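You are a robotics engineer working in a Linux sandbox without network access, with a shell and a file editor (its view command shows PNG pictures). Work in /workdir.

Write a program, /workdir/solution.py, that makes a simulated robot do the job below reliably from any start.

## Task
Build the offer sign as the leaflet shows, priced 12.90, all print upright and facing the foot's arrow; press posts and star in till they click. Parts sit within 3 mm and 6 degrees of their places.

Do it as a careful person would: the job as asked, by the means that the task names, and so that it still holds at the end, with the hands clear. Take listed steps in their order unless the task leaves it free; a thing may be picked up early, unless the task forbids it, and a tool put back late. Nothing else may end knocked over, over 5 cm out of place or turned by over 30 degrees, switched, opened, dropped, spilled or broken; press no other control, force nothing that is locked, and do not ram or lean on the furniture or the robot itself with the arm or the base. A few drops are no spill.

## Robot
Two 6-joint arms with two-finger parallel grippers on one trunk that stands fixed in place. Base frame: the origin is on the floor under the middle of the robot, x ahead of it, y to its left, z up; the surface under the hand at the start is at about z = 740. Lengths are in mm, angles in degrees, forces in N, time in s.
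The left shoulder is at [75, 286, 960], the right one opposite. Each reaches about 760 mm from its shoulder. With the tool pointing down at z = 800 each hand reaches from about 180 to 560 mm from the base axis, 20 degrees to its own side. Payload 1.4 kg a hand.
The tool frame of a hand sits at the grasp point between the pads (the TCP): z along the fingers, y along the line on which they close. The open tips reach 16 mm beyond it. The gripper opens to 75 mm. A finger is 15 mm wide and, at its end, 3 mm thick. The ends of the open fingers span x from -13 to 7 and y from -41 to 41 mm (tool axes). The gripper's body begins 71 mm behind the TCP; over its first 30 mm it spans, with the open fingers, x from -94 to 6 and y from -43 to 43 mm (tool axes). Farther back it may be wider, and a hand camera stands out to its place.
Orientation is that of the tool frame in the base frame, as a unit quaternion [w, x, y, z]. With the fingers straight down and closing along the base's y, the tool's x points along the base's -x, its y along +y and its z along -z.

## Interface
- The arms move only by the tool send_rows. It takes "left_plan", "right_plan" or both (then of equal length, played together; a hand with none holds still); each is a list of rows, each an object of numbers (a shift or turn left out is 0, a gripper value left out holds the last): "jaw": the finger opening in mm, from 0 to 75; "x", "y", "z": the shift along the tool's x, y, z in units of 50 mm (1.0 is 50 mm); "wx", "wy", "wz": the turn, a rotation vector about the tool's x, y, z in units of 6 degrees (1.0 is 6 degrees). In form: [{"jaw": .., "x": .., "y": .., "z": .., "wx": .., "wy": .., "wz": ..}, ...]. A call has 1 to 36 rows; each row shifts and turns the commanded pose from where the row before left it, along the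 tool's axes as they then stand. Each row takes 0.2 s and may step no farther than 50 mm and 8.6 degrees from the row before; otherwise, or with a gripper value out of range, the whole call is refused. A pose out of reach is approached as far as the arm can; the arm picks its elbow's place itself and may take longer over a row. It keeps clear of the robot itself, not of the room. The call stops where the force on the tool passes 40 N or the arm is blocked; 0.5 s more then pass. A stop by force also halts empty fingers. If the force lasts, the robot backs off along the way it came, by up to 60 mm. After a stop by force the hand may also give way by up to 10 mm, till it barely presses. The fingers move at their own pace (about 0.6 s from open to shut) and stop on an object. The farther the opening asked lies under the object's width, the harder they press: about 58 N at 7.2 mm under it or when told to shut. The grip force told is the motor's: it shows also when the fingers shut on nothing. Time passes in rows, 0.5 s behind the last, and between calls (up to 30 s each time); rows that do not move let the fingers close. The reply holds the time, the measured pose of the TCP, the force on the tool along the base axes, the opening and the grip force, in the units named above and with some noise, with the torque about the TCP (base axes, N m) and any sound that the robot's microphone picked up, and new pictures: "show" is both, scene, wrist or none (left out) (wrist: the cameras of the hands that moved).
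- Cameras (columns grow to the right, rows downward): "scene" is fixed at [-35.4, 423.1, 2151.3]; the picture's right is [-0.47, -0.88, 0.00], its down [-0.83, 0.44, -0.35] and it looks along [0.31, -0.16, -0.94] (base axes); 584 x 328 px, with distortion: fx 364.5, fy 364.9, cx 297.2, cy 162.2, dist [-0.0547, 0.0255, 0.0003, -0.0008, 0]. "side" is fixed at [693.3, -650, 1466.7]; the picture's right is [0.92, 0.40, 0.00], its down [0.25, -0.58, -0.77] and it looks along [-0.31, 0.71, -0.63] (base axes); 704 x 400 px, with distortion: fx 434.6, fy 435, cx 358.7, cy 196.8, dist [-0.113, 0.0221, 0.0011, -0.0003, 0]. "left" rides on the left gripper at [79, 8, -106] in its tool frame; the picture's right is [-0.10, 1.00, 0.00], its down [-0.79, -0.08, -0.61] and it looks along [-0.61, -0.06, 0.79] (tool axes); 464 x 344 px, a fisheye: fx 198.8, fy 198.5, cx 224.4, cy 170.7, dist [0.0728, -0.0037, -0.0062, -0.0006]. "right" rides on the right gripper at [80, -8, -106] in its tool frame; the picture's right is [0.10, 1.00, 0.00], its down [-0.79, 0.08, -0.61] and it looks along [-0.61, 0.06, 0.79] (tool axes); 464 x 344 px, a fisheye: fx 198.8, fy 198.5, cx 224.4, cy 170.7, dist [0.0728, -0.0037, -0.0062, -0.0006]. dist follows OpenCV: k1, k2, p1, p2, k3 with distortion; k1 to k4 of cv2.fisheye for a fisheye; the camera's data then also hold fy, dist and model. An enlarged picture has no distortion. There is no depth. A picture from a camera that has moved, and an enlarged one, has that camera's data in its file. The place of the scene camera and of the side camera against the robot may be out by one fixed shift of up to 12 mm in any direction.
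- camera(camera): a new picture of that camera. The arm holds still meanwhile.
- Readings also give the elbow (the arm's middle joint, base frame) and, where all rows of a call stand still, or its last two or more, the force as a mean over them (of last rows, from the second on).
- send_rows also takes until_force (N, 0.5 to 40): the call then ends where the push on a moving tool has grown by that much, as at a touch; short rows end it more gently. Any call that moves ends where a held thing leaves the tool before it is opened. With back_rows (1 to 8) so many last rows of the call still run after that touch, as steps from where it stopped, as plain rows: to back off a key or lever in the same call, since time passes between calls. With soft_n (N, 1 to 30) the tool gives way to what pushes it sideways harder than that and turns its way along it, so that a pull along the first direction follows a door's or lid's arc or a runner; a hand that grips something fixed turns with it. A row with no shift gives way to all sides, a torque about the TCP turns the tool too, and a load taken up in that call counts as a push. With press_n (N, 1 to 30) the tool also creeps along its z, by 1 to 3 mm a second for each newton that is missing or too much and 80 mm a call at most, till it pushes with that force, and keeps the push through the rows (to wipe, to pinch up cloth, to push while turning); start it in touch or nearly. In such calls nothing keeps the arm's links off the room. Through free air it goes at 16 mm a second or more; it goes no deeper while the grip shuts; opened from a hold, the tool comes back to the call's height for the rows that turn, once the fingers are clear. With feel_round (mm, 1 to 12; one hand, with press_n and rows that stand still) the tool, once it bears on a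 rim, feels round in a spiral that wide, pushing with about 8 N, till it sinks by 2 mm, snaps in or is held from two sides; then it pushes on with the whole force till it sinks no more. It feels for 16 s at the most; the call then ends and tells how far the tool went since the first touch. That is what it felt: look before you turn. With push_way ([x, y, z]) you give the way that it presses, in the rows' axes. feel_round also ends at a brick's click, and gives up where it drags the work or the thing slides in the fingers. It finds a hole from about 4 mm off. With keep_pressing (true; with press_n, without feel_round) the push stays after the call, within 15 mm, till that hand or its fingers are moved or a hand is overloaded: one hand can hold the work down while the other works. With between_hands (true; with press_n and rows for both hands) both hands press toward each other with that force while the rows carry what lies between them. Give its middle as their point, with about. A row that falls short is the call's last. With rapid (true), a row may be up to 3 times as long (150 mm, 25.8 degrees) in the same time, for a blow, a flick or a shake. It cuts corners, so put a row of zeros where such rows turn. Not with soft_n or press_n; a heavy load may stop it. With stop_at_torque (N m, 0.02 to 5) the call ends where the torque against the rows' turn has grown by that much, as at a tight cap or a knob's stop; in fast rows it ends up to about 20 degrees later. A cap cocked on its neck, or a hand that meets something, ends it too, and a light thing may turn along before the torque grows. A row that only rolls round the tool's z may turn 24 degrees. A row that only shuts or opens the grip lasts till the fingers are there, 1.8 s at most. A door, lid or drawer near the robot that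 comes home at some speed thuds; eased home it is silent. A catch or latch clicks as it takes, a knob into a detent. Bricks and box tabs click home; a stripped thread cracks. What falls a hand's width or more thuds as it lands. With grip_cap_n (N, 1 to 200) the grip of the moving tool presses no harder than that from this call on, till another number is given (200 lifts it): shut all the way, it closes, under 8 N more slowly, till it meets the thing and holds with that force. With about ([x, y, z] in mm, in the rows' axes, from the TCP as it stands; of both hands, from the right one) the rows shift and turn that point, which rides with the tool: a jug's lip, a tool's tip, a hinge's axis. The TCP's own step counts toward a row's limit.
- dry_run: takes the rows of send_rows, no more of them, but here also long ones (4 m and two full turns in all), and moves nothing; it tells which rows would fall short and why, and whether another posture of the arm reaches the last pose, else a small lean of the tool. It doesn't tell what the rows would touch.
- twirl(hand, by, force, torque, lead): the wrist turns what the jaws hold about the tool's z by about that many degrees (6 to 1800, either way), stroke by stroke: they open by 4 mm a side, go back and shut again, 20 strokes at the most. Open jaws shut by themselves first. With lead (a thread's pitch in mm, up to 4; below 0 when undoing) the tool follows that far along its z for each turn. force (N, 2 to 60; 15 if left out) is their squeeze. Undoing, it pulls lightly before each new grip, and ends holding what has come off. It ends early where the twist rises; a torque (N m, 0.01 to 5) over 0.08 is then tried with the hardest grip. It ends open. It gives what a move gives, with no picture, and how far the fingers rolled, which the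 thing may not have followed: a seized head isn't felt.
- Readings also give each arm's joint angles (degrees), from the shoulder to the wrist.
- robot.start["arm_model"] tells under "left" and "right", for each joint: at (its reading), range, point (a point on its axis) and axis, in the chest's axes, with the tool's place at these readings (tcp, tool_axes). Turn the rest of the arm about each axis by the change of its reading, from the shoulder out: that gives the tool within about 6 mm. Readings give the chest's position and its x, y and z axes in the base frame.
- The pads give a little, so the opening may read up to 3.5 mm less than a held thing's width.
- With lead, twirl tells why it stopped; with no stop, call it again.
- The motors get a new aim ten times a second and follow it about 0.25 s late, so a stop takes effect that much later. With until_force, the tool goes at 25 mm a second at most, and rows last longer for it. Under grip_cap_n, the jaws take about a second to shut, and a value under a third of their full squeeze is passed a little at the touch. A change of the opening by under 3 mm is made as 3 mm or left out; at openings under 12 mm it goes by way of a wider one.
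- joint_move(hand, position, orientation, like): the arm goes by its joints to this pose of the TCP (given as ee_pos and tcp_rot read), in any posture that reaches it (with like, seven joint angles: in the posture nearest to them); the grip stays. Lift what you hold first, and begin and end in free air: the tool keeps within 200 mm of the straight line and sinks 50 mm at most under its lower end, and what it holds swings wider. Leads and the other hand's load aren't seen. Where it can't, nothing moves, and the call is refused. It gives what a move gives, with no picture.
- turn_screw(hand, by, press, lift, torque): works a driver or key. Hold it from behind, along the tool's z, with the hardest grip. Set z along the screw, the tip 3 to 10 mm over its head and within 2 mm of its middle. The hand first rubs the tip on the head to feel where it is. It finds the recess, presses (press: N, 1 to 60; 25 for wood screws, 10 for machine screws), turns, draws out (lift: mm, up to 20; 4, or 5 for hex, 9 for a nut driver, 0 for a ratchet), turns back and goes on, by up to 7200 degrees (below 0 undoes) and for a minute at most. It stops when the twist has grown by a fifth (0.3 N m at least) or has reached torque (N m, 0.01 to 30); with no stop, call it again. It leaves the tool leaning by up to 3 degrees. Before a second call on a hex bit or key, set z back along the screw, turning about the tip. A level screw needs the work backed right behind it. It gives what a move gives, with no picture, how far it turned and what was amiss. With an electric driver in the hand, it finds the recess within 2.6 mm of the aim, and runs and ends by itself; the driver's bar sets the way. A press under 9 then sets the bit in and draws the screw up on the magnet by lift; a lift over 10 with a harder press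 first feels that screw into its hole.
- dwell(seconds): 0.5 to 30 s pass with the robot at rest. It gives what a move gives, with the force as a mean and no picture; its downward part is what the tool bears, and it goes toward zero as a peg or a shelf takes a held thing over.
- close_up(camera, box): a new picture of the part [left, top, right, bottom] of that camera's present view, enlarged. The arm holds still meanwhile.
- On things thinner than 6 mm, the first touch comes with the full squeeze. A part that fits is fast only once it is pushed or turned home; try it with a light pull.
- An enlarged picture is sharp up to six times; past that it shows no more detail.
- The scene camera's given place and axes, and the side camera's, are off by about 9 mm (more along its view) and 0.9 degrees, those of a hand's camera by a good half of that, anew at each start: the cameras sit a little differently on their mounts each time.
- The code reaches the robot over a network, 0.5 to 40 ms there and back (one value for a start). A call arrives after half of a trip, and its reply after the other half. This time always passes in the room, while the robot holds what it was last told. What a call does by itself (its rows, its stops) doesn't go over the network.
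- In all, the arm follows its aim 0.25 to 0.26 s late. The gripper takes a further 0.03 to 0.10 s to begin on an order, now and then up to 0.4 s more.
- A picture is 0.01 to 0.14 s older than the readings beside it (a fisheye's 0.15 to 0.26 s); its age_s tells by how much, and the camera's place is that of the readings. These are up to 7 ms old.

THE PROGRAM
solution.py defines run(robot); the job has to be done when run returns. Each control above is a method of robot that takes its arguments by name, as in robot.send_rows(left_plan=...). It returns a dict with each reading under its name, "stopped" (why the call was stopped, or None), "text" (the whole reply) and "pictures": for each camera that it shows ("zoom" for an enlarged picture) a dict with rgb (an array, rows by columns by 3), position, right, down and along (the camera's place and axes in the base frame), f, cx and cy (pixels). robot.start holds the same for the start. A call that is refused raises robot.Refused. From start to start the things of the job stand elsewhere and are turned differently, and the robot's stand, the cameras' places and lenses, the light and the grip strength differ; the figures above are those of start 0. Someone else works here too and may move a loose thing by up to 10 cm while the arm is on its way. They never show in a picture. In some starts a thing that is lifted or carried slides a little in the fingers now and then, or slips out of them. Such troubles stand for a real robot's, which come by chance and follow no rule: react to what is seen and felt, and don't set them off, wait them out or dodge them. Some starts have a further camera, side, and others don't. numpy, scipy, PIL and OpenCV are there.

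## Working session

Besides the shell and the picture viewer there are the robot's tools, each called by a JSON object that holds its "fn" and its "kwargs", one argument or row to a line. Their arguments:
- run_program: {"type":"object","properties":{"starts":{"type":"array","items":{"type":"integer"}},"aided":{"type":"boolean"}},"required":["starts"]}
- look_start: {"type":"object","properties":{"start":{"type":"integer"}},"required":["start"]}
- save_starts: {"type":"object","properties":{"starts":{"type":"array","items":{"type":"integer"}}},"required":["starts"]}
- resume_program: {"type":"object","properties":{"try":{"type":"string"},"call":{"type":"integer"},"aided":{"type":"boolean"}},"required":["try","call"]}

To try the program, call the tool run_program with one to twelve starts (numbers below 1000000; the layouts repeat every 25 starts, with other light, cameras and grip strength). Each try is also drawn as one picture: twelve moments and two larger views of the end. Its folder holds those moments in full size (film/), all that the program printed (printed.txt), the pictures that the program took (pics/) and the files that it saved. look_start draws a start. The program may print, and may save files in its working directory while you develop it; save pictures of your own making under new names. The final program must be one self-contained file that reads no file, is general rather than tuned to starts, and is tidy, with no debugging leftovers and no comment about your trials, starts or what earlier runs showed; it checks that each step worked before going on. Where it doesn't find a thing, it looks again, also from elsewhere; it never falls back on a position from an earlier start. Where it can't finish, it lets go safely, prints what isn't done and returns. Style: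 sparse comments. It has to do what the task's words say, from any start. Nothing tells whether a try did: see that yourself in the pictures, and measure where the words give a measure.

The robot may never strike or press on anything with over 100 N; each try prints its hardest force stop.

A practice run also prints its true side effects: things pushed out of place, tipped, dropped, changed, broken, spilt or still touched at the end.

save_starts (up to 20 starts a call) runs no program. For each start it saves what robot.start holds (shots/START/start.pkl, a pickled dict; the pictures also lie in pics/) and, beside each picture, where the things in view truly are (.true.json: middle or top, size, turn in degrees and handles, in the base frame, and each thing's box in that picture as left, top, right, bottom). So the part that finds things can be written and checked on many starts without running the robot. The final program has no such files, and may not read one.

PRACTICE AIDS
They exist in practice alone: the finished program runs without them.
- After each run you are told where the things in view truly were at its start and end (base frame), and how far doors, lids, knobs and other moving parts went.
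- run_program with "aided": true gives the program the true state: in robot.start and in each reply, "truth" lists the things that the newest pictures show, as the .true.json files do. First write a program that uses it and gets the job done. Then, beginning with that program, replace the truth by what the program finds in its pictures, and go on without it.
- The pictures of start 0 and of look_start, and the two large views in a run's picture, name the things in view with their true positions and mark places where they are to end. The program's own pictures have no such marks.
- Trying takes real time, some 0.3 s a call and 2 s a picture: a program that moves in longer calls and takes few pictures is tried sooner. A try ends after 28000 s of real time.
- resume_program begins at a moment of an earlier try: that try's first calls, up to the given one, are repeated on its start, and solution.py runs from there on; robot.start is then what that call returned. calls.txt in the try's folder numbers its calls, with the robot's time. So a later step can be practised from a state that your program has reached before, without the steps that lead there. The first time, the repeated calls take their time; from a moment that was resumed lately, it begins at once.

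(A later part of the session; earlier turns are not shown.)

```bash
cd /workdir; head -c 28000 src/g_plan.py
```

```text
# ---------------------------------------------------------------- how to take each part and bring it to its seat

PAD = np.array([-1.0, 0, 8])
SPARE = 18
CLICK_FORCE = 23


def grips(xs, zs, pitches, yaws=(0, 180)):
    """Hand poses, in a part's axes, that bring the middle of the pads to these places."""
    return many(lambda x, z, pitch, yaw: tool((x, 0, z), yaw, pitch) @ shift(*-PAD), xs, zs, pitches, yaws)


def edge_grips(xs, z):
    """Those that close on a part's top and bottom."""
    return shift(z=z) @ turn(x=90) @ grips(xs, [0], ACROSS + 90)


def width_in(grip, size):
    return float(np.round(np.abs(grip[:3, 1]) @ size))


def slant(G):
    """How far the fingers point from straight down."""
    return np.arccos(np.clip(-G[..., 2, 2], -1, 1)) / DEG


def turns(shape, *vectors):
    return [turn(*v, about=middle_of(shape)) for v in ((0, 0, 0), *vectors)]


class Kind(NamedTuple):
    grips: np.ndarray  # those that it can be put in with
    spare: np.ndarray  # others, for a part that has fallen
    turns: list  # that leave its outline much the same
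    size: tuple  # between the pads, along each axis
    end: tuple  # half sizes of the end that enters
    lean: tuple  # how far one corner of that end is dipped to lead the way, along x and y
    aside: tuple  # how far from the walls that corner is set down
    rolls: tuple  # how far askew the fingers may take it, if it stands out of reach otherwise
    weight: float
    clicks: bool = False


ROLLS, YAWS, FLIPS = (0, -3, 3, -6, 6, -9, 9, -13, 13), (0, 90, 180, 270), 180 * np.eye(3)
ACROSS, BELOW = np.r_[-120:-59:15, 60:121:15], (150, 180, 210)
POST_KIND = Kind(
    grips([0], (70, 95, 120, 145, 172), (0, 15, 30, 45, 58, 70, 82), YAWS),
    grips([0], (45, 70, 95, 120, 145), np.r_[-135:-44:15, 90:136:15], YAWS),
    turns(POST, FLIPS[0], (0, 0, 90), (127.279, 127.279, 0)), (24, 18, 0), (12, 9), (6, 8), (4, 4), (0,), 1.6, True)
SLAT_KIND = Kind(
    grips((-60, -50, -40, -20, 0, 20, 40, 50, 60), [32], range(-40, 41, 10)),
    np.r_[edge_grips((-60, 0, 60), 21), grips((-60, 0, 60), [10], BELOW), grips((-88, 88), [21], ACROSS)],
    turns(NAME, *FLIPS), (0, 5, 42), (99.5, 0), (2.5, 0), (2.5, 0), ROLLS, 0.5)
CASSETTE_KIND = SLAT_KIND._replace(
    grips=np.r_[grips(range(-10, 31, 5), [14], range(-15, 16, 5), [180]), grips(range(-30, 11, 5), [14], range(-15, 16, 5), [0])],
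    spare=np.r_[edge_grips(POCKETS, 11), grips((-45, 45), [10], BELOW)], turns=turns(CASSETTE, FLIPS[2]), size=(0, 18, 22), weight=0.9)
TILE_KIND = Kind(
    grips((-7, 0, 7), [58.5], (-35, -25, -12, 0, 12, 20, 25, 32)),
    np.r_[grips([0], (10, 32, 54), ACROSS, (90, 270)), grips([0], [5.5], BELOW), grips((-11, 11), (12, 52), ACROSS)],
    turns(TILE, *FLIPS), (38, 5, 0), (19, 2.5), (3, 12), (2.6, 2.6), ROLLS, 0.1)
RAIL_KIND = Kind(
    grips((-30, 0, 30), [12.5], range(-30, 31, 10)),
    np.r_[edge_grips((-70, -35, 0, 35, 70), 9), grips((-60, 0, 60), [6], BELOW), grips((-60, 60), [12.5], (-30, 0, 30))],
    turns(RAIL, (90, 0, 0), FLIPS[0], (-90, 0, 0)), (0, 22, 18), (0, 0), (0, 0), (0, 0), range(-28, 29, 4), 1.0)
STAR_KIND = Kind(
    grips([0], (52, 64), range(-60, 61, 10)),
    np.r_[grips([0], [7], ACROSS, (90, 270)), grips([0], [8], BELOW), grips((-20, 20), [STAR_MIDDLE], ACROSS)],
    turns(STAR), (30, 5, 0), (15, 2.5), (5, 12), (4, 2.6), ROLLS, 0.2, True)


def pinches(shape, grip):
    """Whether the ends of the pads still lie on a part."""
    P = apply(grip, [(x, 0, z) for x in (-6, -1, 4) for z in (13.2, 8)])
    boxes = [(middle, half + 15 * np.abs(grip[:3, 1])) for middle, half in shape.boxes if half.max() > 10]
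    return box_gap(P, np.eye(4), boxes).min() < 0


def leaned(kind, corner, height, aside=1.0, lean=1.0):
    """A part's pose over the mouth that it enters, with the leading corner at this height."""
    (x, y), (along, across) = corner * kind.aside * aside, corner * kind.lean * lean
    return shift(-x, -y, height) @ turn(-across, along, about=np.r_[corner * kind.end, 0])


def ease(degrees):
    """The worth of being this far from the joints' limits."""
    return np.where(degrees < -1, -np.inf, np.minimum(degrees, 14) / 2 - 1.5 * np.maximum(4 - degrees, 0))


def leeway(gap):
    """The worth of a gap round the hand."""
    return np.where(gap < 1, -np.inf, np.minimum(gap, 10) / 2 - np.maximum(4 - gap, 0))


def backed(G, distance, along_fingers):
    return G @ shift(z=-distance) if along_fingers else shift(z=distance) @ G


def clear_of(thing, G, least, along_fingers):
    """The hand backed from G till the thing is no longer between its fingers."""
    poses = np.array([backed(G, distance, along_fingers) for distance in range(least, 130, 10)])
    return poses[np.argmax(np.r_[hand_gaps(poses[:-1], 0, [thing]) > 8, True])]


def hidden(M, kind, G, things):
    """The share of a part's end that these things hide from the camera of the hand at G."""
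    eye = apply(G, (80, 0, -106))
    d = apply(M, [(x * kind.end[0], y, z) for x in (-0.8, 0, 0.8) for y in (-4, 4) for z in (8, 20)]) - eye
    length = np.linalg.norm(d, axis=1)
    return np.mean(cast(eye, d / length[:, None], things)[0] < length - 12)


class Way(NamedTuple):
    merit: float
    arm: Arm
    index: int  # of the grip
    take: np.ndarray  # the hand in the part's axes as it takes it
    grip: np.ndarray  # and as it holds it
    seat: np.ndarray  # the part in the foot's axes
    corner: np.ndarray
    short: float  # how far over the seat the hand has to stop


class Step:
    """One part's place in the sign, and every way in which a hand can put it there."""

    def __init__(self, part, kind, seats, mouth, built, mark=None):
        self.part, self.kind, self.depth, self.built, self.mark = part, kind, mouth - seats[0][2, 3], built, mark
        self.sideways, self.way, self.entered, self.done = kind is POST_KIND, None, False, False
        self.rise, self.push, self.misses, self.pressed = 36 if self.sideways else 28, 0.3, 0, 0
        corners = np.array(list(itertools.product(*[(-1.0, 1.0) if lean else (0.0,) for lean in kind.lean])))
        self.lane = [(0, 40 if kind.clicks else 25)]
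        if kind is TILE_KIND:  # it comes down clear of its neighbour, and leads with the corner by the ear or the decimal point
            x = seats[0][0, 3]
            corners = corners[corners[:, 0] == np.sign(x) * np.sign(abs(x) - 45)]
            self.lane = [(-np.sign(x) * 6, height) for height in (62, 24)]
        alone = [Frame('part', flat(0, 0, 0, TABLE + 300), part.shape)]
        heights = np.r_[0:60:3, 60:self.depth:10]
        self.rows, self.keys, self.values = [], [], []
        for index, grip in enumerate(kind.grips):
            width = width_in(grip, kind.size)
            own = hand_gaps(alone[0].pose @ grip, width + 12, alone, 12.5)
            for seat in seats if own >= 2 else ():
                S = flat(0, 0, 0) @ seat
                others = [f for f in built if f.shape is not part.shape or norm((f.pose - S)[:3, 3]) > 1]
                lowered = many(lambda z: S @ shift(z=z) @ grip, heights[heights <= self.depth])
                down = np.minimum(hand_gaps(lowered, width + 12, others), hand_gaps(lowered, width, others))
                first = np.flatnonzero(np.r_[True, down < min(down[-1], 4)])[-1]
                if down[-1] < 1 or heights[first] > (54 if self.depth > 100 else 0):
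                    continue
                for corner in corners:
                    keys = np.array([S @ shift(x, 0, self.depth) @ leaned(kind, corner, z) @ grip for x, z in (self.lane[0], (0, -3))]
                                    + [S @ shift(z=heights[first]) @ grip])
                    gap = min(hand_gaps(keys, width, others).min(), down[first:].min(), own + 2)
                    self.rows.append((index, seat, corner, heights[first]))
                    self.keys.append(shift(z=-TABLE) @ keys)
                    self.values.append(leeway(gap) - (heights[first] / 19) ** 2 - 8 * hidden(keys[1] @ inv(grip), kind, keys[1], others))
        self.keys, self.allowed = np.array(self.keys), np.ones(len(self.rows), bool)
        self.indices, self.seats = (np.array([row[k] for row in self.rows]) for k in (0, 1))
        pads, pitches = spread(kind.grips, PAD[None])[:, 0], slant(kind.grips)
        self.values = self.values - (0.03 * pitches + 0.03 * np.abs(pads[:, 0]) + 0.03 * pads[:, 2])[self.indices]

    def corner(self):
        """The part's corner that leads the way."""
        return np.r_[self.way.corner * self.kind.end, 0]

    def takes(self, cell, arm, things):
        """For each grip, how well this arm can take the part where it stands, and the hand's pose for it."""
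        kind, here, worth = self.kind, self.part.pose, np.full(len(self.kind.grips), -np.inf)
        if self.part.parent in cell.hands():
            worth[self.way.index:self.way.index + 1] = 12 if arm.held is self.part else -np.inf
            return worth, kind.grips
        rolls = np.array([0] if self.entered else kind.rolls)
        takes = np.array([[turn(x=roll, about=apply(grip, PAD)) @ grip for roll in rolls] for grip in kind.grips])
        G = here @ takes
        q = arm.posture(np.stack([G, backed(G, self.rise, self.sideways), shift(z=self.rise) @ G], axis=2))
        merit = ease(room(q).min(-1) + 3) - (0.15 * abs(rolls) if kind is RAIL_KIND else 0.5 * abs(rolls) + 0.05 * rolls ** 2)
        best = merit.argmax(1)
        for k in np.unique(self.indices):
            for r in np.argsort(-merit[k])[:5]:
                if merit[k, r] + 5 > worth[k]:
                    gap = cell.clearance(arm, q[k, r], width_in(kind.grips[k], kind.size) + SPARE, things=things, alone=True).min()
                    if merit[k, r] + leeway(gap) > worth[k]:
                        worth[k], best[k] = merit[k, r] + leeway(gap), r
        return worth, takes[np.arange(len(best)), best]

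    def merits(self, arm, taking, feet):
        """For each pose of the foot, the merit of each row."""
        static = self.values + taking[self.indices]
        merits, rows = np.full((len(feet), len(static)), -np.inf), np.flatnonzero(np.isfinite(static) & self.allowed)
        for k in range(0, len(feet) if len(rows) else 0, 100):
            q = arm.posture(feet[k:k + 100, None, None] @ self.keys[rows][:, 2 * self.entered::2])
            merits[k:k + 100, rows] = static[rows] + ease(room(q).min(-1))
            if self.kind.clicks:
                lack = np.maximum(CLICK_FORCE - arm.strength(q[:, :, -1], (feet[k:k + 100, None] @ self.seats[rows])[..., :3, 3]), 0)
                merits[k:k + 100, rows] -= lack ** 2 if self.entered else np.minimum(lack, 2)
        return merits

    def best(self, cell, foot, offers, things, crowded=False):
        """The best way that is also clear of these things, given each arm's takes; or None.

        crowded: the takes have yet to be checked against the sign."""
        best = None
        into_sign = flat(0, 0, 0) @ inv(foot)
        for arm, (taking, takes) in offers.items():
            taking, k = taking.copy(), np.flatnonzero(np.isfinite(taking))
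            if crowded and len(k) and norm((self.part.pose - foot)[:2, 3]) < 450:
                P, r = arm.balls(arm.posture(self.part.pose @ takes[k]), 40)
                taking[k] += leeway(gaps(apply(into_sign, P), r, self.built, 30, 0) / 2.5) - 5
            merits = self.merits(arm, taking, foot[None])[0]
            for k in np.argsort(-merits)[:40]:
                if merits[k] + 5 > (best.merit if best else -np.inf):
                    index, seat, corner, short = self.rows[k]
                    q = arm.posture(foot @ self.keys[k][2 * self.entered:])
                    P, r = arm.balls(q)
                    links = gaps(apply(into_sign, P[:, r > 35]), r[r > 35], self.built)
                    merit = merits[k] + leeway(min(cell.clearance(arm, q, 30, things=things, alone=True).min() / 2.5, links.min()))
                    if self.entered and self.kind.clicks:
                        merit -= 20 * (arm.stand_gap(q + arm.strain(-20 * EZ, (foot @ seat)[:3, 3], q=q))[0] < -5)
                    if merit > (best.merit if best else -np.inf):
                        best = Way(merit, arm, index, takes[index], self.kind.grips[index], seat, corner, short)
        return best


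class Relay:
    """Every grip on a step's part, and the ways from one to another by passing it between the hands."""

    def __init__(self, cell, step):
        self.cell, self.step, kind = cell, step, step.kind
        self.holds = np.r_[kind.grips, kind.spare]
        self.widths = np.array([width_in(hold, kind.size) for hold in self.holds])
        alone = Frame('part', shift(z=2000), step.part.shape)
        own = np.array([hand_gaps(alone.pose @ hold, width + SPARE, [alone]) for hold, width in zip(self.holds, self.widths)])
        off_middle = np.linalg.norm(spread(self.holds, PAD[None])[:, 0] - middle_of(alone.shape), axis=1)
        self.sound = leeway(2 * own) - 5 - 0.03 * kind.weight * off_middle
        balls = [hand_beads(width + SPARE)[::4] for width in self.widths]
        self.balls = [np.c_[apply(hold, b[:, :3]), b[:, 3]] for hold, b in zip(self.holds, balls)]
        self.all_balls, self.starts = np.concatenate(self.balls), np.cumsum([0] + [len(b) for b in balls[:-1]])
        passes = np.array([self.passes(b) for b in self.balls])
        things = cell.without(step.part, *cell.family(cell.foot))
        direct = {arm: np.full(len(self.holds), -np.inf) for arm in cell.arms}
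        for arm, k in itertools.product(cell.arms, np.unique(step.indices)):
            taking = np.where(np.arange(len(kind.grips)) == k, 12, -np.inf)
            way = step.best(cell, cell.foot.pose, {arm: (taking, kind.grips)}, things)
            direct[arm][k] = way.merit if way else -np.inf
        self.direct = self.values = direct
        for _ in range(3):
            self.values = {arm: np.maximum(direct[arm], (passes + self.values[cell.other(arm)]).max(1) - 25) for arm in cell.arms}

    def passes(self, balls):
        """The worth of each grip for one hand while the other fills these balls."""
        between = (cdist(balls[:, :3], self.all_balls[:, :3]) - balls[:, 3:]).min(0) - self.all_balls[:, 3]
        return 2 * leeway((np.minimum.reduceat(between, self.starts) - 10) / 2.5) - 10 + self.sound

    def nearest(self, hold):
        """The number of the grip that is most like this one, and how far off it is."""
        off = [norm(delta(known, hold)) for known in self.holds]
        return int(np.argmin(off)), min(off)

    def lift(self, arms):
        """The best way to take the part up from where it lies, or None."""
        cell, part, options = self.cell, self.step.part, []
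        things = cell.without(part)
        for arm in arms:
            G = part.pose @ self.holds
            q = arm.posture(np.stack([G, G @ shift(z=-40), shift(z=25) @ G], axis=1))
            merit = ease(room(q).min(1) + 1) + self.sound + np.maximum(self.values[arm], -90) / 3 - 0.05 * slant(G)
            for k in np.flatnonzero(np.isfinite(merit)):
                backs, opening = np.arange(0, 13.0), self.widths[k] + SPARE
                free = hand_gaps(many(lambda back: G[k] @ shift(z=-back), backs), opening, things) > -0.3
                back = backs[free.argmax()]
                if free.any() and pinches(part.shape, self.holds[k] @ shift(z=-back)):
                    lifted = arm.posture(G[k] @ shift(z=-back - 6))
                    gap = cell.clearance(arm, np.r_[[lifted], q[k, 1:]], opening, things=things, alone=True).min()
                    take = self.holds[k] @ shift(z=2.5 - back if back else 0)  # down till the tips touch
                    options.append(Way(merit[k] + leeway(gap) - 0.3 * back, arm, k, take, take, None, None, 0))
        best = max(options, key=lambda way: way.merit, default=None)
        return best if best and np.isfinite(best.merit) else None

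    def meeting(self, giver):
        """The giver's posture and the other hand's way for the best hand-over, or None."""
        cell, part, taker = self.cell, self.step.part, self.cell.other(giver)
        balls = hand_beads(round(giver.opening) + SPARE)
        balls = np.concatenate([np.c_[apply(inv(part.local) @ shift(z=-back), balls[:, :3]), balls[:, 3]] for back in (0, 25, 50)])
        value = self.passes(balls) + self.values[taker]
        ks, q = np.argsort(-value)[:40], cell.stations(giver)
        H = giver.links(q)[-1]
        G = (H @ part.local)[:, None] @ self.holds[ks]
        Q = taker.posture(np.stack([G, G @ shift(z=-60)], axis=2))
        q = np.stack([q, giver.posture(H @ shift(z=-50))], axis=1)
        merit = value[ks] + ease(room(Q).min(-1) - 4) + (ease(room(q).min(-1) - 4) - 0.015 * (H[:, 2, 3] - TABLE))[:, None]
        best = (-np.inf, None, None)
        for i, j in zip(*np.unravel_index(np.argsort(-merit, axis=None)[:400], merit.shape)):
            if merit[i, j] + 10 > best[0]:
                (P, r), (S, s) = giver.balls(q[i], shoulder=True), taker.balls(Q[i, j], 40, shoulder=True)
                between = min(apart(P[:, r > 30], r[r > 30], S, s).min(), apart(S[:, s > 30], s[s > 30], P, r).min())
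                gap = cell.clearance(taker, Q[i, j], 40, things=cell.without(part), alone=True).min()
                total = merit[i, j] + leeway(between / 4) + leeway(gap / 4)
                if total > best[0]:
                    best = total, q[i, 0], Way(total, taker, ks[j], self.holds[ks[j]], self.holds[ks[j]], None, None, 0)
        return best[1:] if best[2] else None


def best_raking(cell, part, holds):
    """The arm, its touch on a fallen part's top, and the shift that best bring the part into the open and within reach."""
    things, body, count = cell.without(part), apply(part.pose, filling(part.shape) + middle_of(part.shape)), 16000
    moves = many(lambda length, yaw: length * turn(z=yaw)[:3, 0], (30, 55, 85, 120, 160), range(0, 360, 15))
    gap = look_up(ground(things + [STAND], cell.table, -10), body + many(lambda t: t * moves[:, None], np.linspace(0, 1, 9)))
    gap = np.minimum(gap, 45).min(-1) + np.minimum(gap, 0).mean(-1)
    takes = np.array([G for G in laid(part.shape, part.pose) @ holds if G[2, 2] < -0.8])
    takes = many(lambda move: shift(*move) @ takes, moves)
    reach = np.min([np.linalg.norm((body.mean(0) + moves - arm.base[:3, 3])[:, :2], axis=1) for arm in cell.arms], axis=0)
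    gain = gap[-1] + 3 * np.max([np.minimum(room(arm.posture(takes)), 10).max(1) for arm in cell.arms], axis=0)
    gain -= 0.2 * np.maximum(reach - 480, 0) + 0.05 * np.linalg.norm(moves, axis=1)
    gain[np.any(gap < np.minimum(gap[0], 6) - 3, axis=0)] = -np.inf
    above = body.mean(0) + 5000 * EZ
    rays = (body[:, None] + around((0, 0, 0), 3) - above).reshape(-1, 3) / 5000
    tops = above[2] - np.minimum(cast(above, rays, [part])[0], 1e4).reshape(len(body), -1) * -rays[::6, 2:]
    spots = np.c_[body[:, :2], tops.max(1)][(tops.min(1) > TABLE) & (np.ptp(tops, axis=1) < 7) | (np.arange(len(body)) == body[:, 2].argmax())]
    spots, k = cell.rng.choice(spots, count), cell.rng.choice(np.argsort(-gain)[:40], count)
    leans = cell.rng.uniform((0, -45, -45), (360, 48, 45), (count, 3))
    G = np.array([tool(spot, *lean) @ shift(1, 0, -16) for spot, lean in zip(spots, leans)])
    path, options = np.repeat(G[:, None], 7, axis=1), []
    path[..., :3, 3] += np.array([0, 0, 0.25, 0.5, 0.75, 1, 1])[:, None] * moves[k, None] + np.outer([40, 3, 3, 3, 3, 3, 40], EZ)
    for arm in cell.arms:
        q = arm.posture(path)
        merit = gain[k] / 3 + ease(room(q).min(1)) - np.abs(leans[:, 1:]).sum(1) / 15 - np.linalg.norm(spots - body.mean(0), axis=1) / 10
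        options += [(merit[n] + leeway(cell.clearance(arm, q[n], 0, things=things, alone=True).min()), arm, n)
                    for n in np.argsort(-merit)[:60]]
    merit, arm, n = max(options, key=lambda option: option[0])
    if not np.isfinite(merit):
        raise Trouble(f'no hand can get at the {part.name}')
    log('== rake', arm.side, merit, moves[k[n]], leans[n], gain[k[n]], spots[n] - body.mean(0))
    return arm, inv(part.pose) @ G[n], moves[k[n]]


# ---------------------------------------------------------------- sliding the foot to where both arms can work on it

SLIDING_FORCE = 11.5
SOLE = np.array(list(itertools.product(span(105, 5), span(30, 3), [0])))


class Handle(NamedTuple):
    thing: Frame
    grip: np.ndarray  # in that thing's axes
    on_foot: np.ndarray
    width: float
    sideways: bool
    worth: float


def handles(cell, foot, posts):
    """The grips by which the foot can be slid: on an empty socket, or low on one of these fast posts."""
    found, sign = [], cell.family(foot)[1:]
    for grip, roll in itertools.product(grips((-SOCKET_X, SOCKET_X), [22.5], (-12, 0, 12, 24, 35, 45, 53), (0, 90, 180, 270)), (0, -9, 9)):
        rolled = turn(*roll * cross(grip[:3, 1], EZ), about=apply(grip, PAD)) @ grip
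        found.append(Handle(foot, rolled, rolled, width_in(grip, (36, 30, 0)), False, 0.2 if roll else 1 + 0.1 * min(0.95, -grip[2, 2])))
    for post, grip in itertools.product(posts, grips([0], (55, 75), (45, 58, 70), (0, 90, 180, 270))):
        found.append(Handle(post, grip, inv(foot.pose) @ post.pose @ grip, width_in(grip, POST_KIND.size), True, 0.3))
    return [h for h in found if hand_gaps(np.array([backed(foot.pose @ h.on_foot, back, h.sideways) for back in (0, 20, 40)]),
                                          h.width + SPARE, sign).min() > 2]


def footprint(shape):
    middle, half = shape.boxes[0]
    x, y = np.meshgrid(span(half[0], 2 + int(half[0] / 8)), span(half[1], 2 + int(half[1] / 8)))
    edge = (np.abs(x) == half[0]) | (np.abs(y) == half[1]) | (half[1] > 20) & (np.abs(x) % 40 < 8)
    return np.c_[x[edge], y[edge], np.zeros(edge.sum())]


def ground(things, table, overhang):
    """A map of the table that tells how far off the nearest of these things is, or the edge and an overhang."""
    P = np.c_[GRID.reshape(-1, 2), np.full(GRID[..., 0].size, TABLE + 9)]
    distances = [box_gap(P, t.pose, t.shape.boxes[:1]) for t in things if t.parent is None]
    return np.min(distances + [inset(table, P) + overhang], axis=0).reshape(GRID.shape[:2])


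def ground_gaps(poses, shape, distances):
    """The room round a thing that lies in each of these poses."""
    return look_up(distances, spread(poses, footprint(shape))).min(-1)


def flats(places):
    poses = spin(2, places[:, 2])
    poses[:, :2, 3], poses[:, 2, 3] = places[:, :2], TABLE
    return poses


def planar(M):
    return np.r_[M[:2, 3], yaw_of(M)]


def effort(a, b):
    return np.hypot(np.linalg.norm((a - b)[..., :2], axis=-1), 2.0 * wrap(a - b)[..., 2])


def slide(*places):
    """Poses along straight stretches between places on the table."""
    path = [places[0]]
    for goal in places[1:]:
        d = np.r_[(goal - path[-1])[:2], wrap(goal[2] - path[-1][2])]
        path += list(path[-1] + d * np.linspace(0, 1, int(effort(goal, path[-1]) / 8) + 2)[1:, None])
    return flats(np.array(path))


def sliding_strain(arm, q, F, onward):
    """The joints' lead that overcomes the foot's friction on its way from one pose to the next."""
    P = apply(F, SOLE)
    v = apply(onward, SOLE) - P
    forces = SLIDING_FORCE * v / (np.linalg.norm(v, axis=1)[:, None] + 1e-6) / len(P)
    return arm.strain(forces.sum(0), F[:3, 3], cross(P - F[:3, 3], forces).sum(0) / 1000, q)


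def best_stroke(cell, path, handles, things):
    """The arm and handle that take the foot farthest along a path, and how far."""
    best = (0, None, None, 0)
    for arm, handle in itertools.product([arm for arm in cell.arms if not arm.held], handles):
        q = arm.posture(np.r_[[backed(path[0] @ handle.on_foot, 40, handle.sideways)], path @ handle.on_foot])
        count, q = np.argmin(np.r_[room(q[1:]) > np.minimum(np.arange(len(path)), 3), False]) * (room(q[0]) > -4), q[1:]
        if count > 1 and count * handle.worth > best[0]:
            aims = q[:count - 1] + [sliding_strain(arm, *a) for a in zip(q[:count - 1], path, path[1:])]
            gap = cell.clearance(arm, q[:count], handle.width + 20, things=things, alone=True)
            free = (room(aims) > -5) & (arm.stand_gap(aims) > 0)
            count = np.argmin(np.r_[np.r_[True, free] & (gap > 6), False])
            if count > 1 and count * handle.worth > best[0]:
                best = (count * handle.worth, arm, handle, count)
    return best[1:]


def can_slide(cell, path, handles, things):
    for _ in range(5):
        count = best_stroke(cell, path, handles, things)[2]
        if count == len(path) or count < 4:
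            return count == len(path)
        path = path[count - 2:]
    return False


class Floor:
    """The places that the foot can be slid to, the first being where it is, and the way to each."""

    def __init__(self, cell, handles, things):
        start = planar(cell.foot.pose)
        self.distances = ground(things + [STAND], cell.table, 50)
        places = np.r_[[start], list(itertools.product(np.arange(260, 790, 17.5), np.arange(-300, 320, 17.5), range(0, 360, 10)))]
        gap = ground_gaps(flats(places), FOOT, self.distances)
        clear = gap > np.minimum(gap[0] - 4 + effort(places, start) / 16, 15)
        places, gap = places[clear], gap[clear]
        feet = flats(places)
        holds = sum(room(arm.posture(feet @ h.on_foot)) > 6 for arm in cell.arms if not arm.held for h in handles if h.worth > 0.25)
        toll = 1 + np.maximum(40 - gap, 0) / 20 + 3 / (holds + 0.1)
        tree = KDTree(np.c_[places[:, :2], feet[:, :2, 0] * 2 / DEG])
        graph = tree.sparse_distance_matrix(tree, 33, output_type='coo_matrix')
        graph.data *= toll[graph.col]
        self.places, self.gap = places, gap
        self.length, self.previous = dijkstra(graph.tocsr(), indices=0, return_predecessors=True)

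    def path(self, goal):
        nodes, corners = [goal], [0]
        while nodes[0]:
            nodes.insert(0, self.previous[nodes[0]])
        while len(nodes) > 1:
            for k in range(len(nodes) - 1, 0, -1):
                gap = ground_gaps(slide(*self.places[[nodes[0], nodes[k]]]), FOOT, self.distances)
                if gap.min() > min(self.gap[nodes[:k + 1]].min() - 3, 25):
                    break
            nodes = nodes[k:]
            corners.append(nodes[0])
        return slide(*self.places[corners])


def want(merit, enough):
    return np.clip(enough - merit, 0, 60) ** 2 / 6


class Outlook:
    """How hard the steps that are left would be with the foot at one place or another."""

    def __init__(self, cell, loose):
        self.cell, self.steps, self.known = cell, cell.undone(), {}
        self.gone = cell.family(cell.foot) + loose
        self.posts, self.options = [step for step in self.steps if step.kind is POST_KIND], [None]
        if len(self.posts) == 2 and not self.posts[0].entered:
            parts = [step.part for step in self.posts]
            self.options = list(itertools.product([parts] if any(arm.held for arm in cell.arms) else [parts, parts[::-1]], (1, -1)))

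    def share_out(self, option):
        """Settles which post comes first, and on which side."""
        for step, part, sign in zip(self.posts, option[0], (1, -1)) if option else ():
            step.part, step.allowed = part, step.seats[:, 0, 3] * sign * option[1] > 0

    def offers(self, step):
        """Each arm's takes for a step, the things that are still in the way by then, and whether the sign may be."""
        if (step, step.part) not in self.known:
            things = self.cell.without(*self.gone, *[s.part for s in self.steps[:self.steps.index(step) + 1]])
            stays = step.part not in self.gone + [arm.held for arm in self.cell.arms]
            self.known[step, step.part] = {arm: step.takes(self.cell, arm, things) for arm in self.cell.arms}, things, stays
        return self.known[step, step.part]

    def stages(self, step):
        """Putting a part in, and pressing it hom
```

```bash
cd /workdir; tail -c +28001 src/g_plan.py
```

```text
e, each with its offers."""
        offers, things, stays = self.offers(step)
        if not step.entered:
            yield step, offers, things, stays
        if step.entered or step.kind.clicks:
            later = copy.copy(step)
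            later.entered = True
            yield later, {arm: (np.full(len(takes), 12.0), takes) for arm, (_, takes) in offers.items()}, things, False

    def rough(self, step, feet):
        return sum(want(np.max([stage.merits(arm, taking, feet).max(1) for arm, (taking, _) in offers.items()], axis=0), 18)
                   for stage, offers, *_ in self.stages(step))

    def exact(self, step, feet):
        ways = [[stage.best(self.cell, F, *rest) for F in feet] for stage, *rest in self.stages(step)]
        return want(np.array([[way.merit if way else -np.inf for way in row] for row in ways]), 23).sum(0)

    def total(self, rate, feet, loss):
        """Adds the steps' losses to those given, the next step's counting most; shares out the posts to suit the first place."""
        def add(loss, step):
            alive = np.argsort(loss)[:min(np.sum(loss < loss.min() + 700), 600 if step.kind is POST_KIND else len(loss))]
            more = np.full(len(feet), np.inf)
            more[alive] = rate(step, feet[alive])
            return loss + (np.maximum(more, 4 * more - 300) if step is self.steps[0] else more)

        loss = functools.reduce(add, self.steps[len(self.posts):], loss)
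        either = []
        for option in self.options:
            self.share_out(option)
            either.append(functools.reduce(add, self.posts, loss))
        self.share_out(self.options[np.argmin(either, axis=0)[0]])
        return np.min(either, axis=0)

    def better_path(self, handles, things):
        """The way to a place that is better for the foot by more than the trouble of getting there, or None."""
        floor = Floor(self.cell, handles, things)
        feet = flats(floor.places)
        gap = ground_gaps(feet, FOOT, ground(things, self.cell.table, 20))
        cost = 6 + 0.025 * floor.length + 0.05 * np.maximum(60 - gap, 0) + np.where((gap < 15) | (feet[:, 0, 3] > 560), np.inf, 0)
        cost[effort(floor.places, floor.places[0]) < 15] = np.inf
        loss, order = self.total(self.rough, feet, cost), []
        for k in np.argsort(loss)[:min(np.isfinite(loss).sum(), 2000)]:
            if len(order) < 30 and np.all(effort(floor.places[order], floor.places[k]) > 24):
                order.append(k)
        order, cost[0] = [0] + order, 0
        for k in np.argsort(self.total(self.exact, feet[order], cost[order])):
            if order[k] == 0:
                return None
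            path = floor.path(order[k])
            if can_slide(self.cell, path, handles, things):
                return path
```

```bash
cd /workdir; grep -v "head pan" runs/044_start50/log.txt | grep -E "==|press|snap|pop|tug|seated|TROUBLE|DROP|foot goal|stroke|drag|stock|sign foot|foot at|hunt|found|!" | cut -c1-210 | head -90
```

```text
[69 135s]   fit#22 stock d3.1 leaf 28/11 foot 65/49 slatb 88/81 names 56/37 heads 59/59 star 39/39 tileb 61/61 tile 64/64 tile 64/64 tile 61/61 tile 67/67 tile 66/66 tile 59/59 postb 86/86 post 63/63 post 68/68
[69 135s] stock [('leaflet', False, array([-8.6, -1.1,  0.7]))]
[69 135s] foot goal [295.  172.5  80. ]
[90 202s] stroke right 39 63 foot w1.09
[108 242s] drag [413.6  68.9 128.1] [406.5  69.4 127.4] tilt 0.8 z 744.8 [5.4 6.8 1.5]
[115 251s] foot at [413.1  69.6 128.4] [398.0, 76.0, 757.0]
[115 251s] foot goal [295.  172.5  80. ]
[115 251s] stroke left 26 26 foot w1.09
[132 320s] drag [290.1 170.1  81.9] [295.  172.5  80. ] tilt 0.5 z 739.5 [-1.6  1.4  1.6]
[138 327s] foot at [289.  171.9  82.4] [274.0, 179.0, 757.0]
[138 327s] foot goal None
[138 327s] == post right m24 x0 z145 yaw90 p30 r0 s0 [1. 1.]
[181 425s] press 8 [ 0.   2.3  1.6  1.2 -2.1 -0.1] False most 28
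[182 426s] press 13 [ 0.   3.7  2.6  2.1 -3.4 -0.1] False most 28
[183 428s] press 17 [ 0.   4.9  3.4  2.8 -4.4 -0.2] False most 28
[184 429s] press 20 [ 0.   5.7  4.   3.3 -5.2 -0.2] True most 28
[190 436s]   fit#48 seated d4.8 foot 60/58 slatb 84/84 names 69/69 heads 75/75 post 68/60 leaf 57/57 tileb 47/36 tile 57/57 tile 59/59 tile 59/59 tile 53/53 tile 57/57 postb 64/64
[190 436s] seated [-0.   0.1 -0.   0.   0.  -0. ] [-0.   0.1 -0.   0.   0.  -0. ]
[190 436s] == post right m22 x0 z95 yaw180 p58 r0 s0 [-1.  1.]
[208 483s] DROP post [ 558.3 -102.   887.4]
[211 487s] TROUBLE dropped on purpose 
[221 501s]   fit#53 stock d2.6 foot 80/74 slatb 91/91 names 60/41 heads 57/57 star 44/44 tileb 72/69 tile 67/67 tile 64/63 tile 60/60 tile 67/67 tile 67/67 tile 63/63 postb 90/90 post 69/64 leaf 84/78 top  82/8
[252 563s] hunt post ['0.72', '0.72', '0.13', '0.10'] place -0.46
[269 603s]   fit#67 found d8.1 post 53/18
[269 603s] found 0.63 0.53 [585.9  -4.9 758.6] up [-10.    0.1  -0.1] true [[574.0, 6.0, 752.0]]
[269 603s] == lift right 250 m8 tilt 30
[290 640s] == pass left 87 m36
[296 654s] TROUBLE the left arm found no free way 
[305 664s]   fit#76 stock d1.4 foot 80/74 slatb 92/92 names 61/39 heads 56/56 star 45/45 tileb 73/68 tile 66/66 tile 66/66 tile 60/60 tile 67/67 tile 67/67 tile 64/64 postb 91/91 post 70/65 leaf 86/82 post 58/5
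[305 664s] == pass left 87 m36
[309 673s] TROUBLE the left arm found no free way 
[318 684s]   fit#80 stock d1.4 foot 80/75 slatb 92/92 names 62/44 heads 56/56 star 44/44 tileb 73/67 tile 65/65 tile 66/66 tile 60/60 tile 68/68 tile 66/66 tile 64/64 postb 90/90 post 68/62 leaf 86/83 post 62/5
[318 684s] == pass left 87 m36
[322 691s] TROUBLE the left arm found no free way 
[331 700s]   fit#84 stock d1.4 foot 80/75 slatb 92/92 names 61/37 heads 57/57 star 43/43 tileb 74/70 tile 66/66 tile 68/68 tile 60/60 tile 69/69 tile 66/66 tile 63/63 postb 91/91 post 70/65 leaf 87/83 post 58/5
[331 700s] == pass left 87 m37
[351 731s] == post left m25 x0 z145 yaw-90 p0 r0 s0 [1. 1.]
[419 798s] press 8 [ 0.   1.2  1.2 -1.9  0.2 -0. ] False most 51
[420 800s] press 13 [ 0.   1.9  1.9 -3.2  0.4 -0. ] False most 51
[421 801s] press 17 [ 0.   2.5  2.4 -4.1  0.4 -0. ] False most 51
[422 802s] press 20 [ 0.   2.9  2.9 -4.8  0.5 -0.1] False most 52
[423 804s] press 23 [ 0.   3.3  3.3 -5.4  0.6 -0.1] False most 52
[424 806s] press 26 [ 0.   3.8  3.8 -6.1  0.7 -0.1] False most 52
[430 813s]   fit#108 seated d6.0 foot 54/51 slatb 72/72 post 57/34 top  63/63 pricc 39/39
[430 813s] seated [ 0.1 -0.7  0.7 -1.4 -1.8 -0.3] [ 0.1 -0.7  0.7 -1.4 -1.8 -0.3]
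[430 813s] == post left m25 x0 z145 yaw180 p0 r0 s0 [1. 1.]
[447 852s] press 8 [ 0.   1.1  1.4 -0.2  1.9 -0. ] False most 52
[448 854s] press 13 [ 0.   1.9  2.2 -0.3  3.2 -0. ] False most 51
[449 856s] press 17 [ 0.   2.4  2.9 -0.3  4.1 -0. ] False most 52
[450 857s] press 20 [ 0.   2.9  3.4 -0.4  4.8 -0. ] False most 52
[451 859s] press 23 [ 0.   3.3  3.9 -0.4  5.5 -0.1] False most 51
[452 860s] press 26 [ 0.   3.7  4.4 -0.6  6.3 -0. ] False most 51
[455 864s] tug 21.24770112414592 20.0069426357951
[462 873s]   fit#112 seated d3.7 foot 72/64 post 75/37 slatb 77/77 star 69/69 top  63/63 pricc 75/68
[462 873s] seated [-0.  0. -0. -0. -0. -0.] [-0.  0. -0. -0. -0. -0.]
[462 873s] == name slat left m20 x-50 z32 yaw-0 p20 r0 s18 [1. 0.]
[498 942s]   fit#121 seated d2.8 foot 64/64 names 86/86 post 61/61
[498 942s] seated [ 0.   0.7  0.4  0.2 -0.1  0. ] [ 0.   0.7  0.4  0.2 -0.1  0. ]
[498 942s] == price cassette left m21 x15 z14 yaw180 p0 r0 s21 [1. 0.]
[533 1016s]   fit#130 seated d3.6 foot 65/62 slatb 67/67 pricc 63/50 post 30/26 names 88/88 post 82/82
[533 1016s] seated [-0.2  0.4  1.5 -0.6  0.8 -0. ] [-0.2  0.4  1.5 -0.6  0.8 -0. ]
[533 1016s] == tile right m23 x7 z59 yaw-0 p12 r0 s0 [-1.  1.]
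[551 1050s] DROP tile [ 395.8 -146.4  967.6]
[554 1053s] TROUBLE dropped on purpose 
[563 1065s]   fit#135 stock d3.1 foot 74/70 slatb 92/92 names 88/88 heads 59/59 star 27/27 tileb 75/74 tile 68/68 tile 65/64 tile 70/70 tile 67/67 tile 66/66 postb 83/83 post 70/64 pricc 80/36 leaf 88/85 post 1
[594 1127s] hunt tile ['0.82', '-0.00', '-0.00', '-0.36'] place -0.65
[608 1161s]   fit#149 found d0.9 tile 64/61
[608 1161s] found 0.86 0.64 [ 475.5 -280.1  743. ] up [ -0.  -10.    0.1] true [[463.0, -274.0, 742.0]]
[608 1161s] == lift right 73 m8 tilt 0
[628 1195s] == pass left 18 m43
[647 1232s] == tile left m26 x0 z58 yaw-0 p25 r0 s0 [-1. -1.]
[679 1276s]   fit#168 seated d9.3 foot 70/70 post 75/75 pricc 44/42 tile 82/82
[679 1276s] seated [-0.3  0.2  1.3 -0.2  0.4  0.1] [-0.2  0.2 -1.6  0.1 -0.6 -0. ]
[679 1276s] == tile left m19 x-7 z58 yaw-0 p25 r0 s0 [1. 1.]
[731 1360s]   fit#179 seated d3.2 foot 80/80 slatb 82/82 tile 75/66 top  45/45 pricc 60/49 post 26/26
[731 1360s] seated [-0.1 -0.2  0.7 -0.4  1.  -0.3] [ 0.   0.  -0.1 -0.1  0.1 -0.2]
[731 1360s] == tile right m22 x7 z58 yaw-0 p25 r0 s0 [1. 1.]
[788 1441s]   fit#192 seated d3.9 foot 81/76 slatb 82/82 tile 78/52 post 86/83 pricc 44/25 tile 26/22 names 5/5
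[788 1441s] seated [-0.3 -0.2  2.6  0.  -0.  -0.3] [-0.1 -0.1  0.4  0.3 -0.9 -0.3]
[788 1441s] == tile left m17 x7 z59 yaw-0 p12 r0 s0 [-1.  1.]
[840 1526s]   fit#203 seated d4.2 foot 79/70 slatb 71/71 tile 74/74 tile 29/29 tile 63/63 pricc 25/25 post 53/53
[840 1526s] seated [-0.9  0.1  1.5 -0.   0.7  0.4] [-0.7  0.4  0.1  0.3 -0.2  0.5]
[840 1526s] == header slat left m26 x-50 z32 yaw-0 p20 r0 s0 [1. 0.]
[879 1597s]   fit#212 seated d3.9 foot 66/66 slatb 78/78 heads 77/77 star 62/62 tile 58/57 post 89/89 pricc 26/26 tile 62/52 names 83/83 tile 38/38 tile 67/52 post 3/3
[879 1597s] seated [-0.3  0.9  1.2  0.7 -0.   0.2] [-0.3  0.9  1.2  0.7 -0.   0.2]
[879 1597s] == top rail left m23 x30 z12 yaw-0 p20 r0 s0 [0. 0.]
[897 1633s] DROP top rail [410.3 283.4 945. ]
[900 1636s] TROUBLE dropped on purpose 
[909 1647s]   fit#217 stock d1.7 foot 73/67 slatb 91/91 names 89/89 heads 72/72 star 12/12 tileb 78/75 tile 45/45 tile 64/62 tile 63/63 tile 46/46 tile 65/65 postb 90/90 post 68/58 pricc 51/50 leaf 88/85 post 1
[940 1709s] hunt top rail ['0.44', '0.43', '0.42', '0.38'] place -0.65
```

```bash
cd /workdir; grep -E "which way|print" runs/04[02]_start*/log.txt runs/044_start*/log.txt | cut -c1-160 | grep "which way" | awk '{$1=$1};1' | head -70
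```

```text
runs/040_start0/log.txt:[73 143s] which way [27.5 11.5 11.5 11.5] [76. 0. 11.3 0. ]
runs/040_start0/log.txt:[77 148s] which way [70.6 70.6] [0. 0.]
runs/040_start0/log.txt:[81 154s] which way [61.4 61.4] [0. 0.]
runs/040_start0/log.txt:[85 160s] which way [98.5 63.4] [95. 0.]
runs/040_start0/log.txt:[89 165s] which way [43.8 13.5 18.9 13.5] [90.3 0. 65.5 0. ]
runs/040_start0/log.txt:[93 171s] which way [ 67.8 0.1 16.5 -11.6] [98.6 0. 0. 0. ]
runs/040_start0/log.txt:[248 488s] which way [-116. -124.7 23.9 3.1] [0 0 0 0]
runs/040_start0/log.txt:[270 526s] which way [ 34.4 0.8 -9.1 -26.7] [0 0 0 0]
runs/040_start0/log.txt:[495 923s] which way [68.7 29.1] [99.7 0. ]
runs/040_start0/log.txt:[514 960s] which way [70.8 34. ] [96.7 0. ]
runs/040_start0/log.txt:[838 1481s] which way [66. 30.3 43.4 30.3] [95.7 0. 73.1 0. ]
runs/040_start0/log.txt:[902 1619s] which way [33.4 2.2 8. 3.1] [91.1 0. 65.5 0. ]
runs/040_start0/log.txt:[924 1657s] which way [50. 21.2 21.2 21.2] [88.8 0. 58.2 0. ]
runs/040_start10/log.txt:[47 106s] which way [31.3 11.2 11.2 11.2] [80.2 0. 19.2 0. ]
runs/040_start10/log.txt:[51 110s] which way [72.7 72.7] [0. 0.]
runs/040_start10/log.txt:[55 118s] which way [57.4 57.4] [ 0. 14.4]
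runs/040_start10/log.txt:[59 123s] which way [65.7 65.3] [0. 0.]
runs/040_start10/log.txt:[63 127s] which way [45.1 12.3 19.6 12.3] [92.8 0. 67.3 0. ]
runs/040_start10/log.txt:[69 143s] which way [70.1 -7.4 14.5 4.1] [99.2 27. 0. 0. ]
runs/040_start10/log.txt:[248 491s] which way [-21.8 -25.3 -10.9 -18.9] [0 0 0 0]
runs/040_start2/log.txt:[46 102s] which way [35.3 8.5 8.4 8.5] [86.9 0. 3.1 0. ]
runs/040_start2/log.txt:[50 107s] which way [97. 58.] [99.1 0. ]
runs/040_start2/log.txt:[54 112s] which way [45.4 12.8 18.4 12.8] [92.6 0. 65.6 0. ]
runs/040_start2/log.txt:[58 118s] which way [72.1 -6.2 17.9 -4.5] [99.4 0. 0. 0. ]
runs/040_start2/log.txt:[449 827s] which way [157.6 124.2] [93. 0.]
runs/040_start2/log.txt:[470 863s] which way [22.1 22.1] [47. 0.]
runs/040_start2/log.txt:[480 887s] which way [57.2 17.4] [99.8 44.1]
runs/040_start2/log.txt:[874 1555s] which way [70.1] [0]
runs/040_start3/log.txt:[46 106s] which way [17.5 10.2 10.2 10.2] [67.3 0. 21.7 0. ]
runs/040_start3/log.txt:[50 111s] which way [87.6 48.3] [99.5 0. ]
runs/040_start3/log.txt:[54 115s] which way [44.6 13.5 18.8 13.5] [91.1 0. 65.2 0. ]
runs/040_start3/log.txt:[61 134s] which way [60.5 7.4 13.2 8.4] [99.6 8.2 0. 0. ]
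runs/040_start4/log.txt:[47 106s] which way [41. 10.8 10.8 10.8] [90.2 0. 1.2 0. ]
runs/040_start4/log.txt:[51 110s] which way [70.9 70.8] [0. 0.]
runs/040_start4/log.txt:[55 116s] which way [54.7 54.6] [0. 0.]
runs/040_start4/log.txt:[59 124s] which way [103.7 66.9] [96.8 0. ]
runs/040_start4/log.txt:[63 128s] which way [42.7 12. 19.7 12. ] [90.7 0. 67.7 0. ]
runs/040_start4/log.txt:[70 145s] which way [72.5 -8.1 18.3 -4.4] [99.3 0. 0. 0. ]
runs/040_start4/log.txt:[355 649s] which way [111.8 111.6] [0. 0.9]
runs/040_start4/log.txt:[380 694s] which way [75.7 35.6] [99.8 50.1]
runs/040_start4/log.txt:[740 1308s] which way [-53.1 -53.4 -53.1 -53.1] [26.5 0. 8.1 0. ]
runs/040_start4/log.txt:[756 1349s] which way [-64.3 -64.2 -64.3 -64.3] [10.6 0. 26.6 0. ]
runs/040_start4/log.txt:[811 1458s] which way [-66.2 -66.2 -66.1 -66.1] [0. 0. 0. 0.]
runs/040_start4/log.txt:[828 1501s] which way [-54.4 -53.9 -51.2 -54.4] [0. 0. 0. 0.]
runs/040_start4/log.txt:[884 1615s] which way [-63.9 -63.9 -63.9 -63.9] [0. 0. 0. 0.]
runs/040_start4/log.txt:[902 1658s] which way [-61.3 -61.3 -61.3 -61.3] [4.5 0. 2.7 0. ]
runs/040_start6/log.txt:[47 104s] which way [41.2 13. 13.1 13.1] [88.2 0. -0. 0. ]
runs/040_start6/log.txt:[51 108s] which way [91.9 52.2] [99.7 0. ]
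runs/040_start6/log.txt:[55 113s] which way [45.5 11.3 16.2 11.3] [94.2 0. 64.8 0. ]
runs/040_start6/log.txt:[59 118s] which way [71.1 -5.7 17.7 -5.3] [97.9 30.6 0. 0. ]
runs/040_start6/log.txt:[350 658s] which way [23.6 23.7 42.1 24.1] [ 0. 0. 78.4 0. ]
runs/040_start6/log.txt:[370 695s] which way [41.8 23.4 23.2 23.6] [78.2 0. 0. 0. ]
runs/040_start6/log.txt:[546 1036s] which way [-68.8 -68.8 -68.8 -68.8] [0. 0. 0. 0.]
runs/040_start6/log.txt:[564 1083s] which way [-62.3 -62. -62.3 -62. ] [0. 0. 0. 0.]
runs/040_start6/log.txt:[621 1202s] which way [-56.7 -56.7 -56.7 -56.7] [0. 0. 0. 0.]
runs/040_start6/log.txt:[639 1250s] which way [-66. -66. -65.7 -66. ] [0. 0. 0. 0.]
runs/040_start6/log.txt:[656 1291s] which way [-13.2 -13.2 -13.2 -13.2] [0. 0. 0. 0.]
runs/040_start6/log.txt:[710 1403s] which way [-49. -49. -49. -49.] [0. 0. 0. 0.]
runs/040_start6/log.txt:[728 1449s] which way [-75.3 -75.3 -75.3 -75.3] [0. 0. 0. 0.]
runs/040_start6/log.txt:[745 1489s] which way [-41.6 -41.6 -41.6 -41.6] [0. 0. 0. 0.]
runs/040_start7/log.txt:[46 106s] which way [36.1 13.3 13.2 13.2] [82.9 0. -0.8 0. ]
runs/040_start7/log.txt:[50 111s] which way [98.5 59.4] [99. 0.]
runs/040_start7/log.txt:[54 115s] which way [48.6 11.9 17.8 11.9] [96.7 0. 65.9 0. ]
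runs/040_start7/log.txt:[58 120s] which way [71.7 -7.6 19.2 -6. ] [98.2 0. 0. 0. ]
runs/040_start7/log.txt:[307 574s] which way [112.5 152.2] [ 0. 99.9]
runs/040_start7/log.txt:[328 611s] which way [95.3 59. ] [97. 0.]
runs/040_start7/log.txt:[663 1169s] which way [ 6.6 4.3 41. 4.3] [62.3 0. 96.5 0. ]
runs/040_start7/log.txt:[681 1203s] which way [39.4 5.2 20.3 5.4] [94.2 0. 74.9 0. ]
runs/040_start7/log.txt:[839 1477s] which way [50.9] [0]
runs/040_start8/log.txt:[49 108s] which way [18.4 10.4 10.4 10.4] [68. 0. 24.5 0. ]
```

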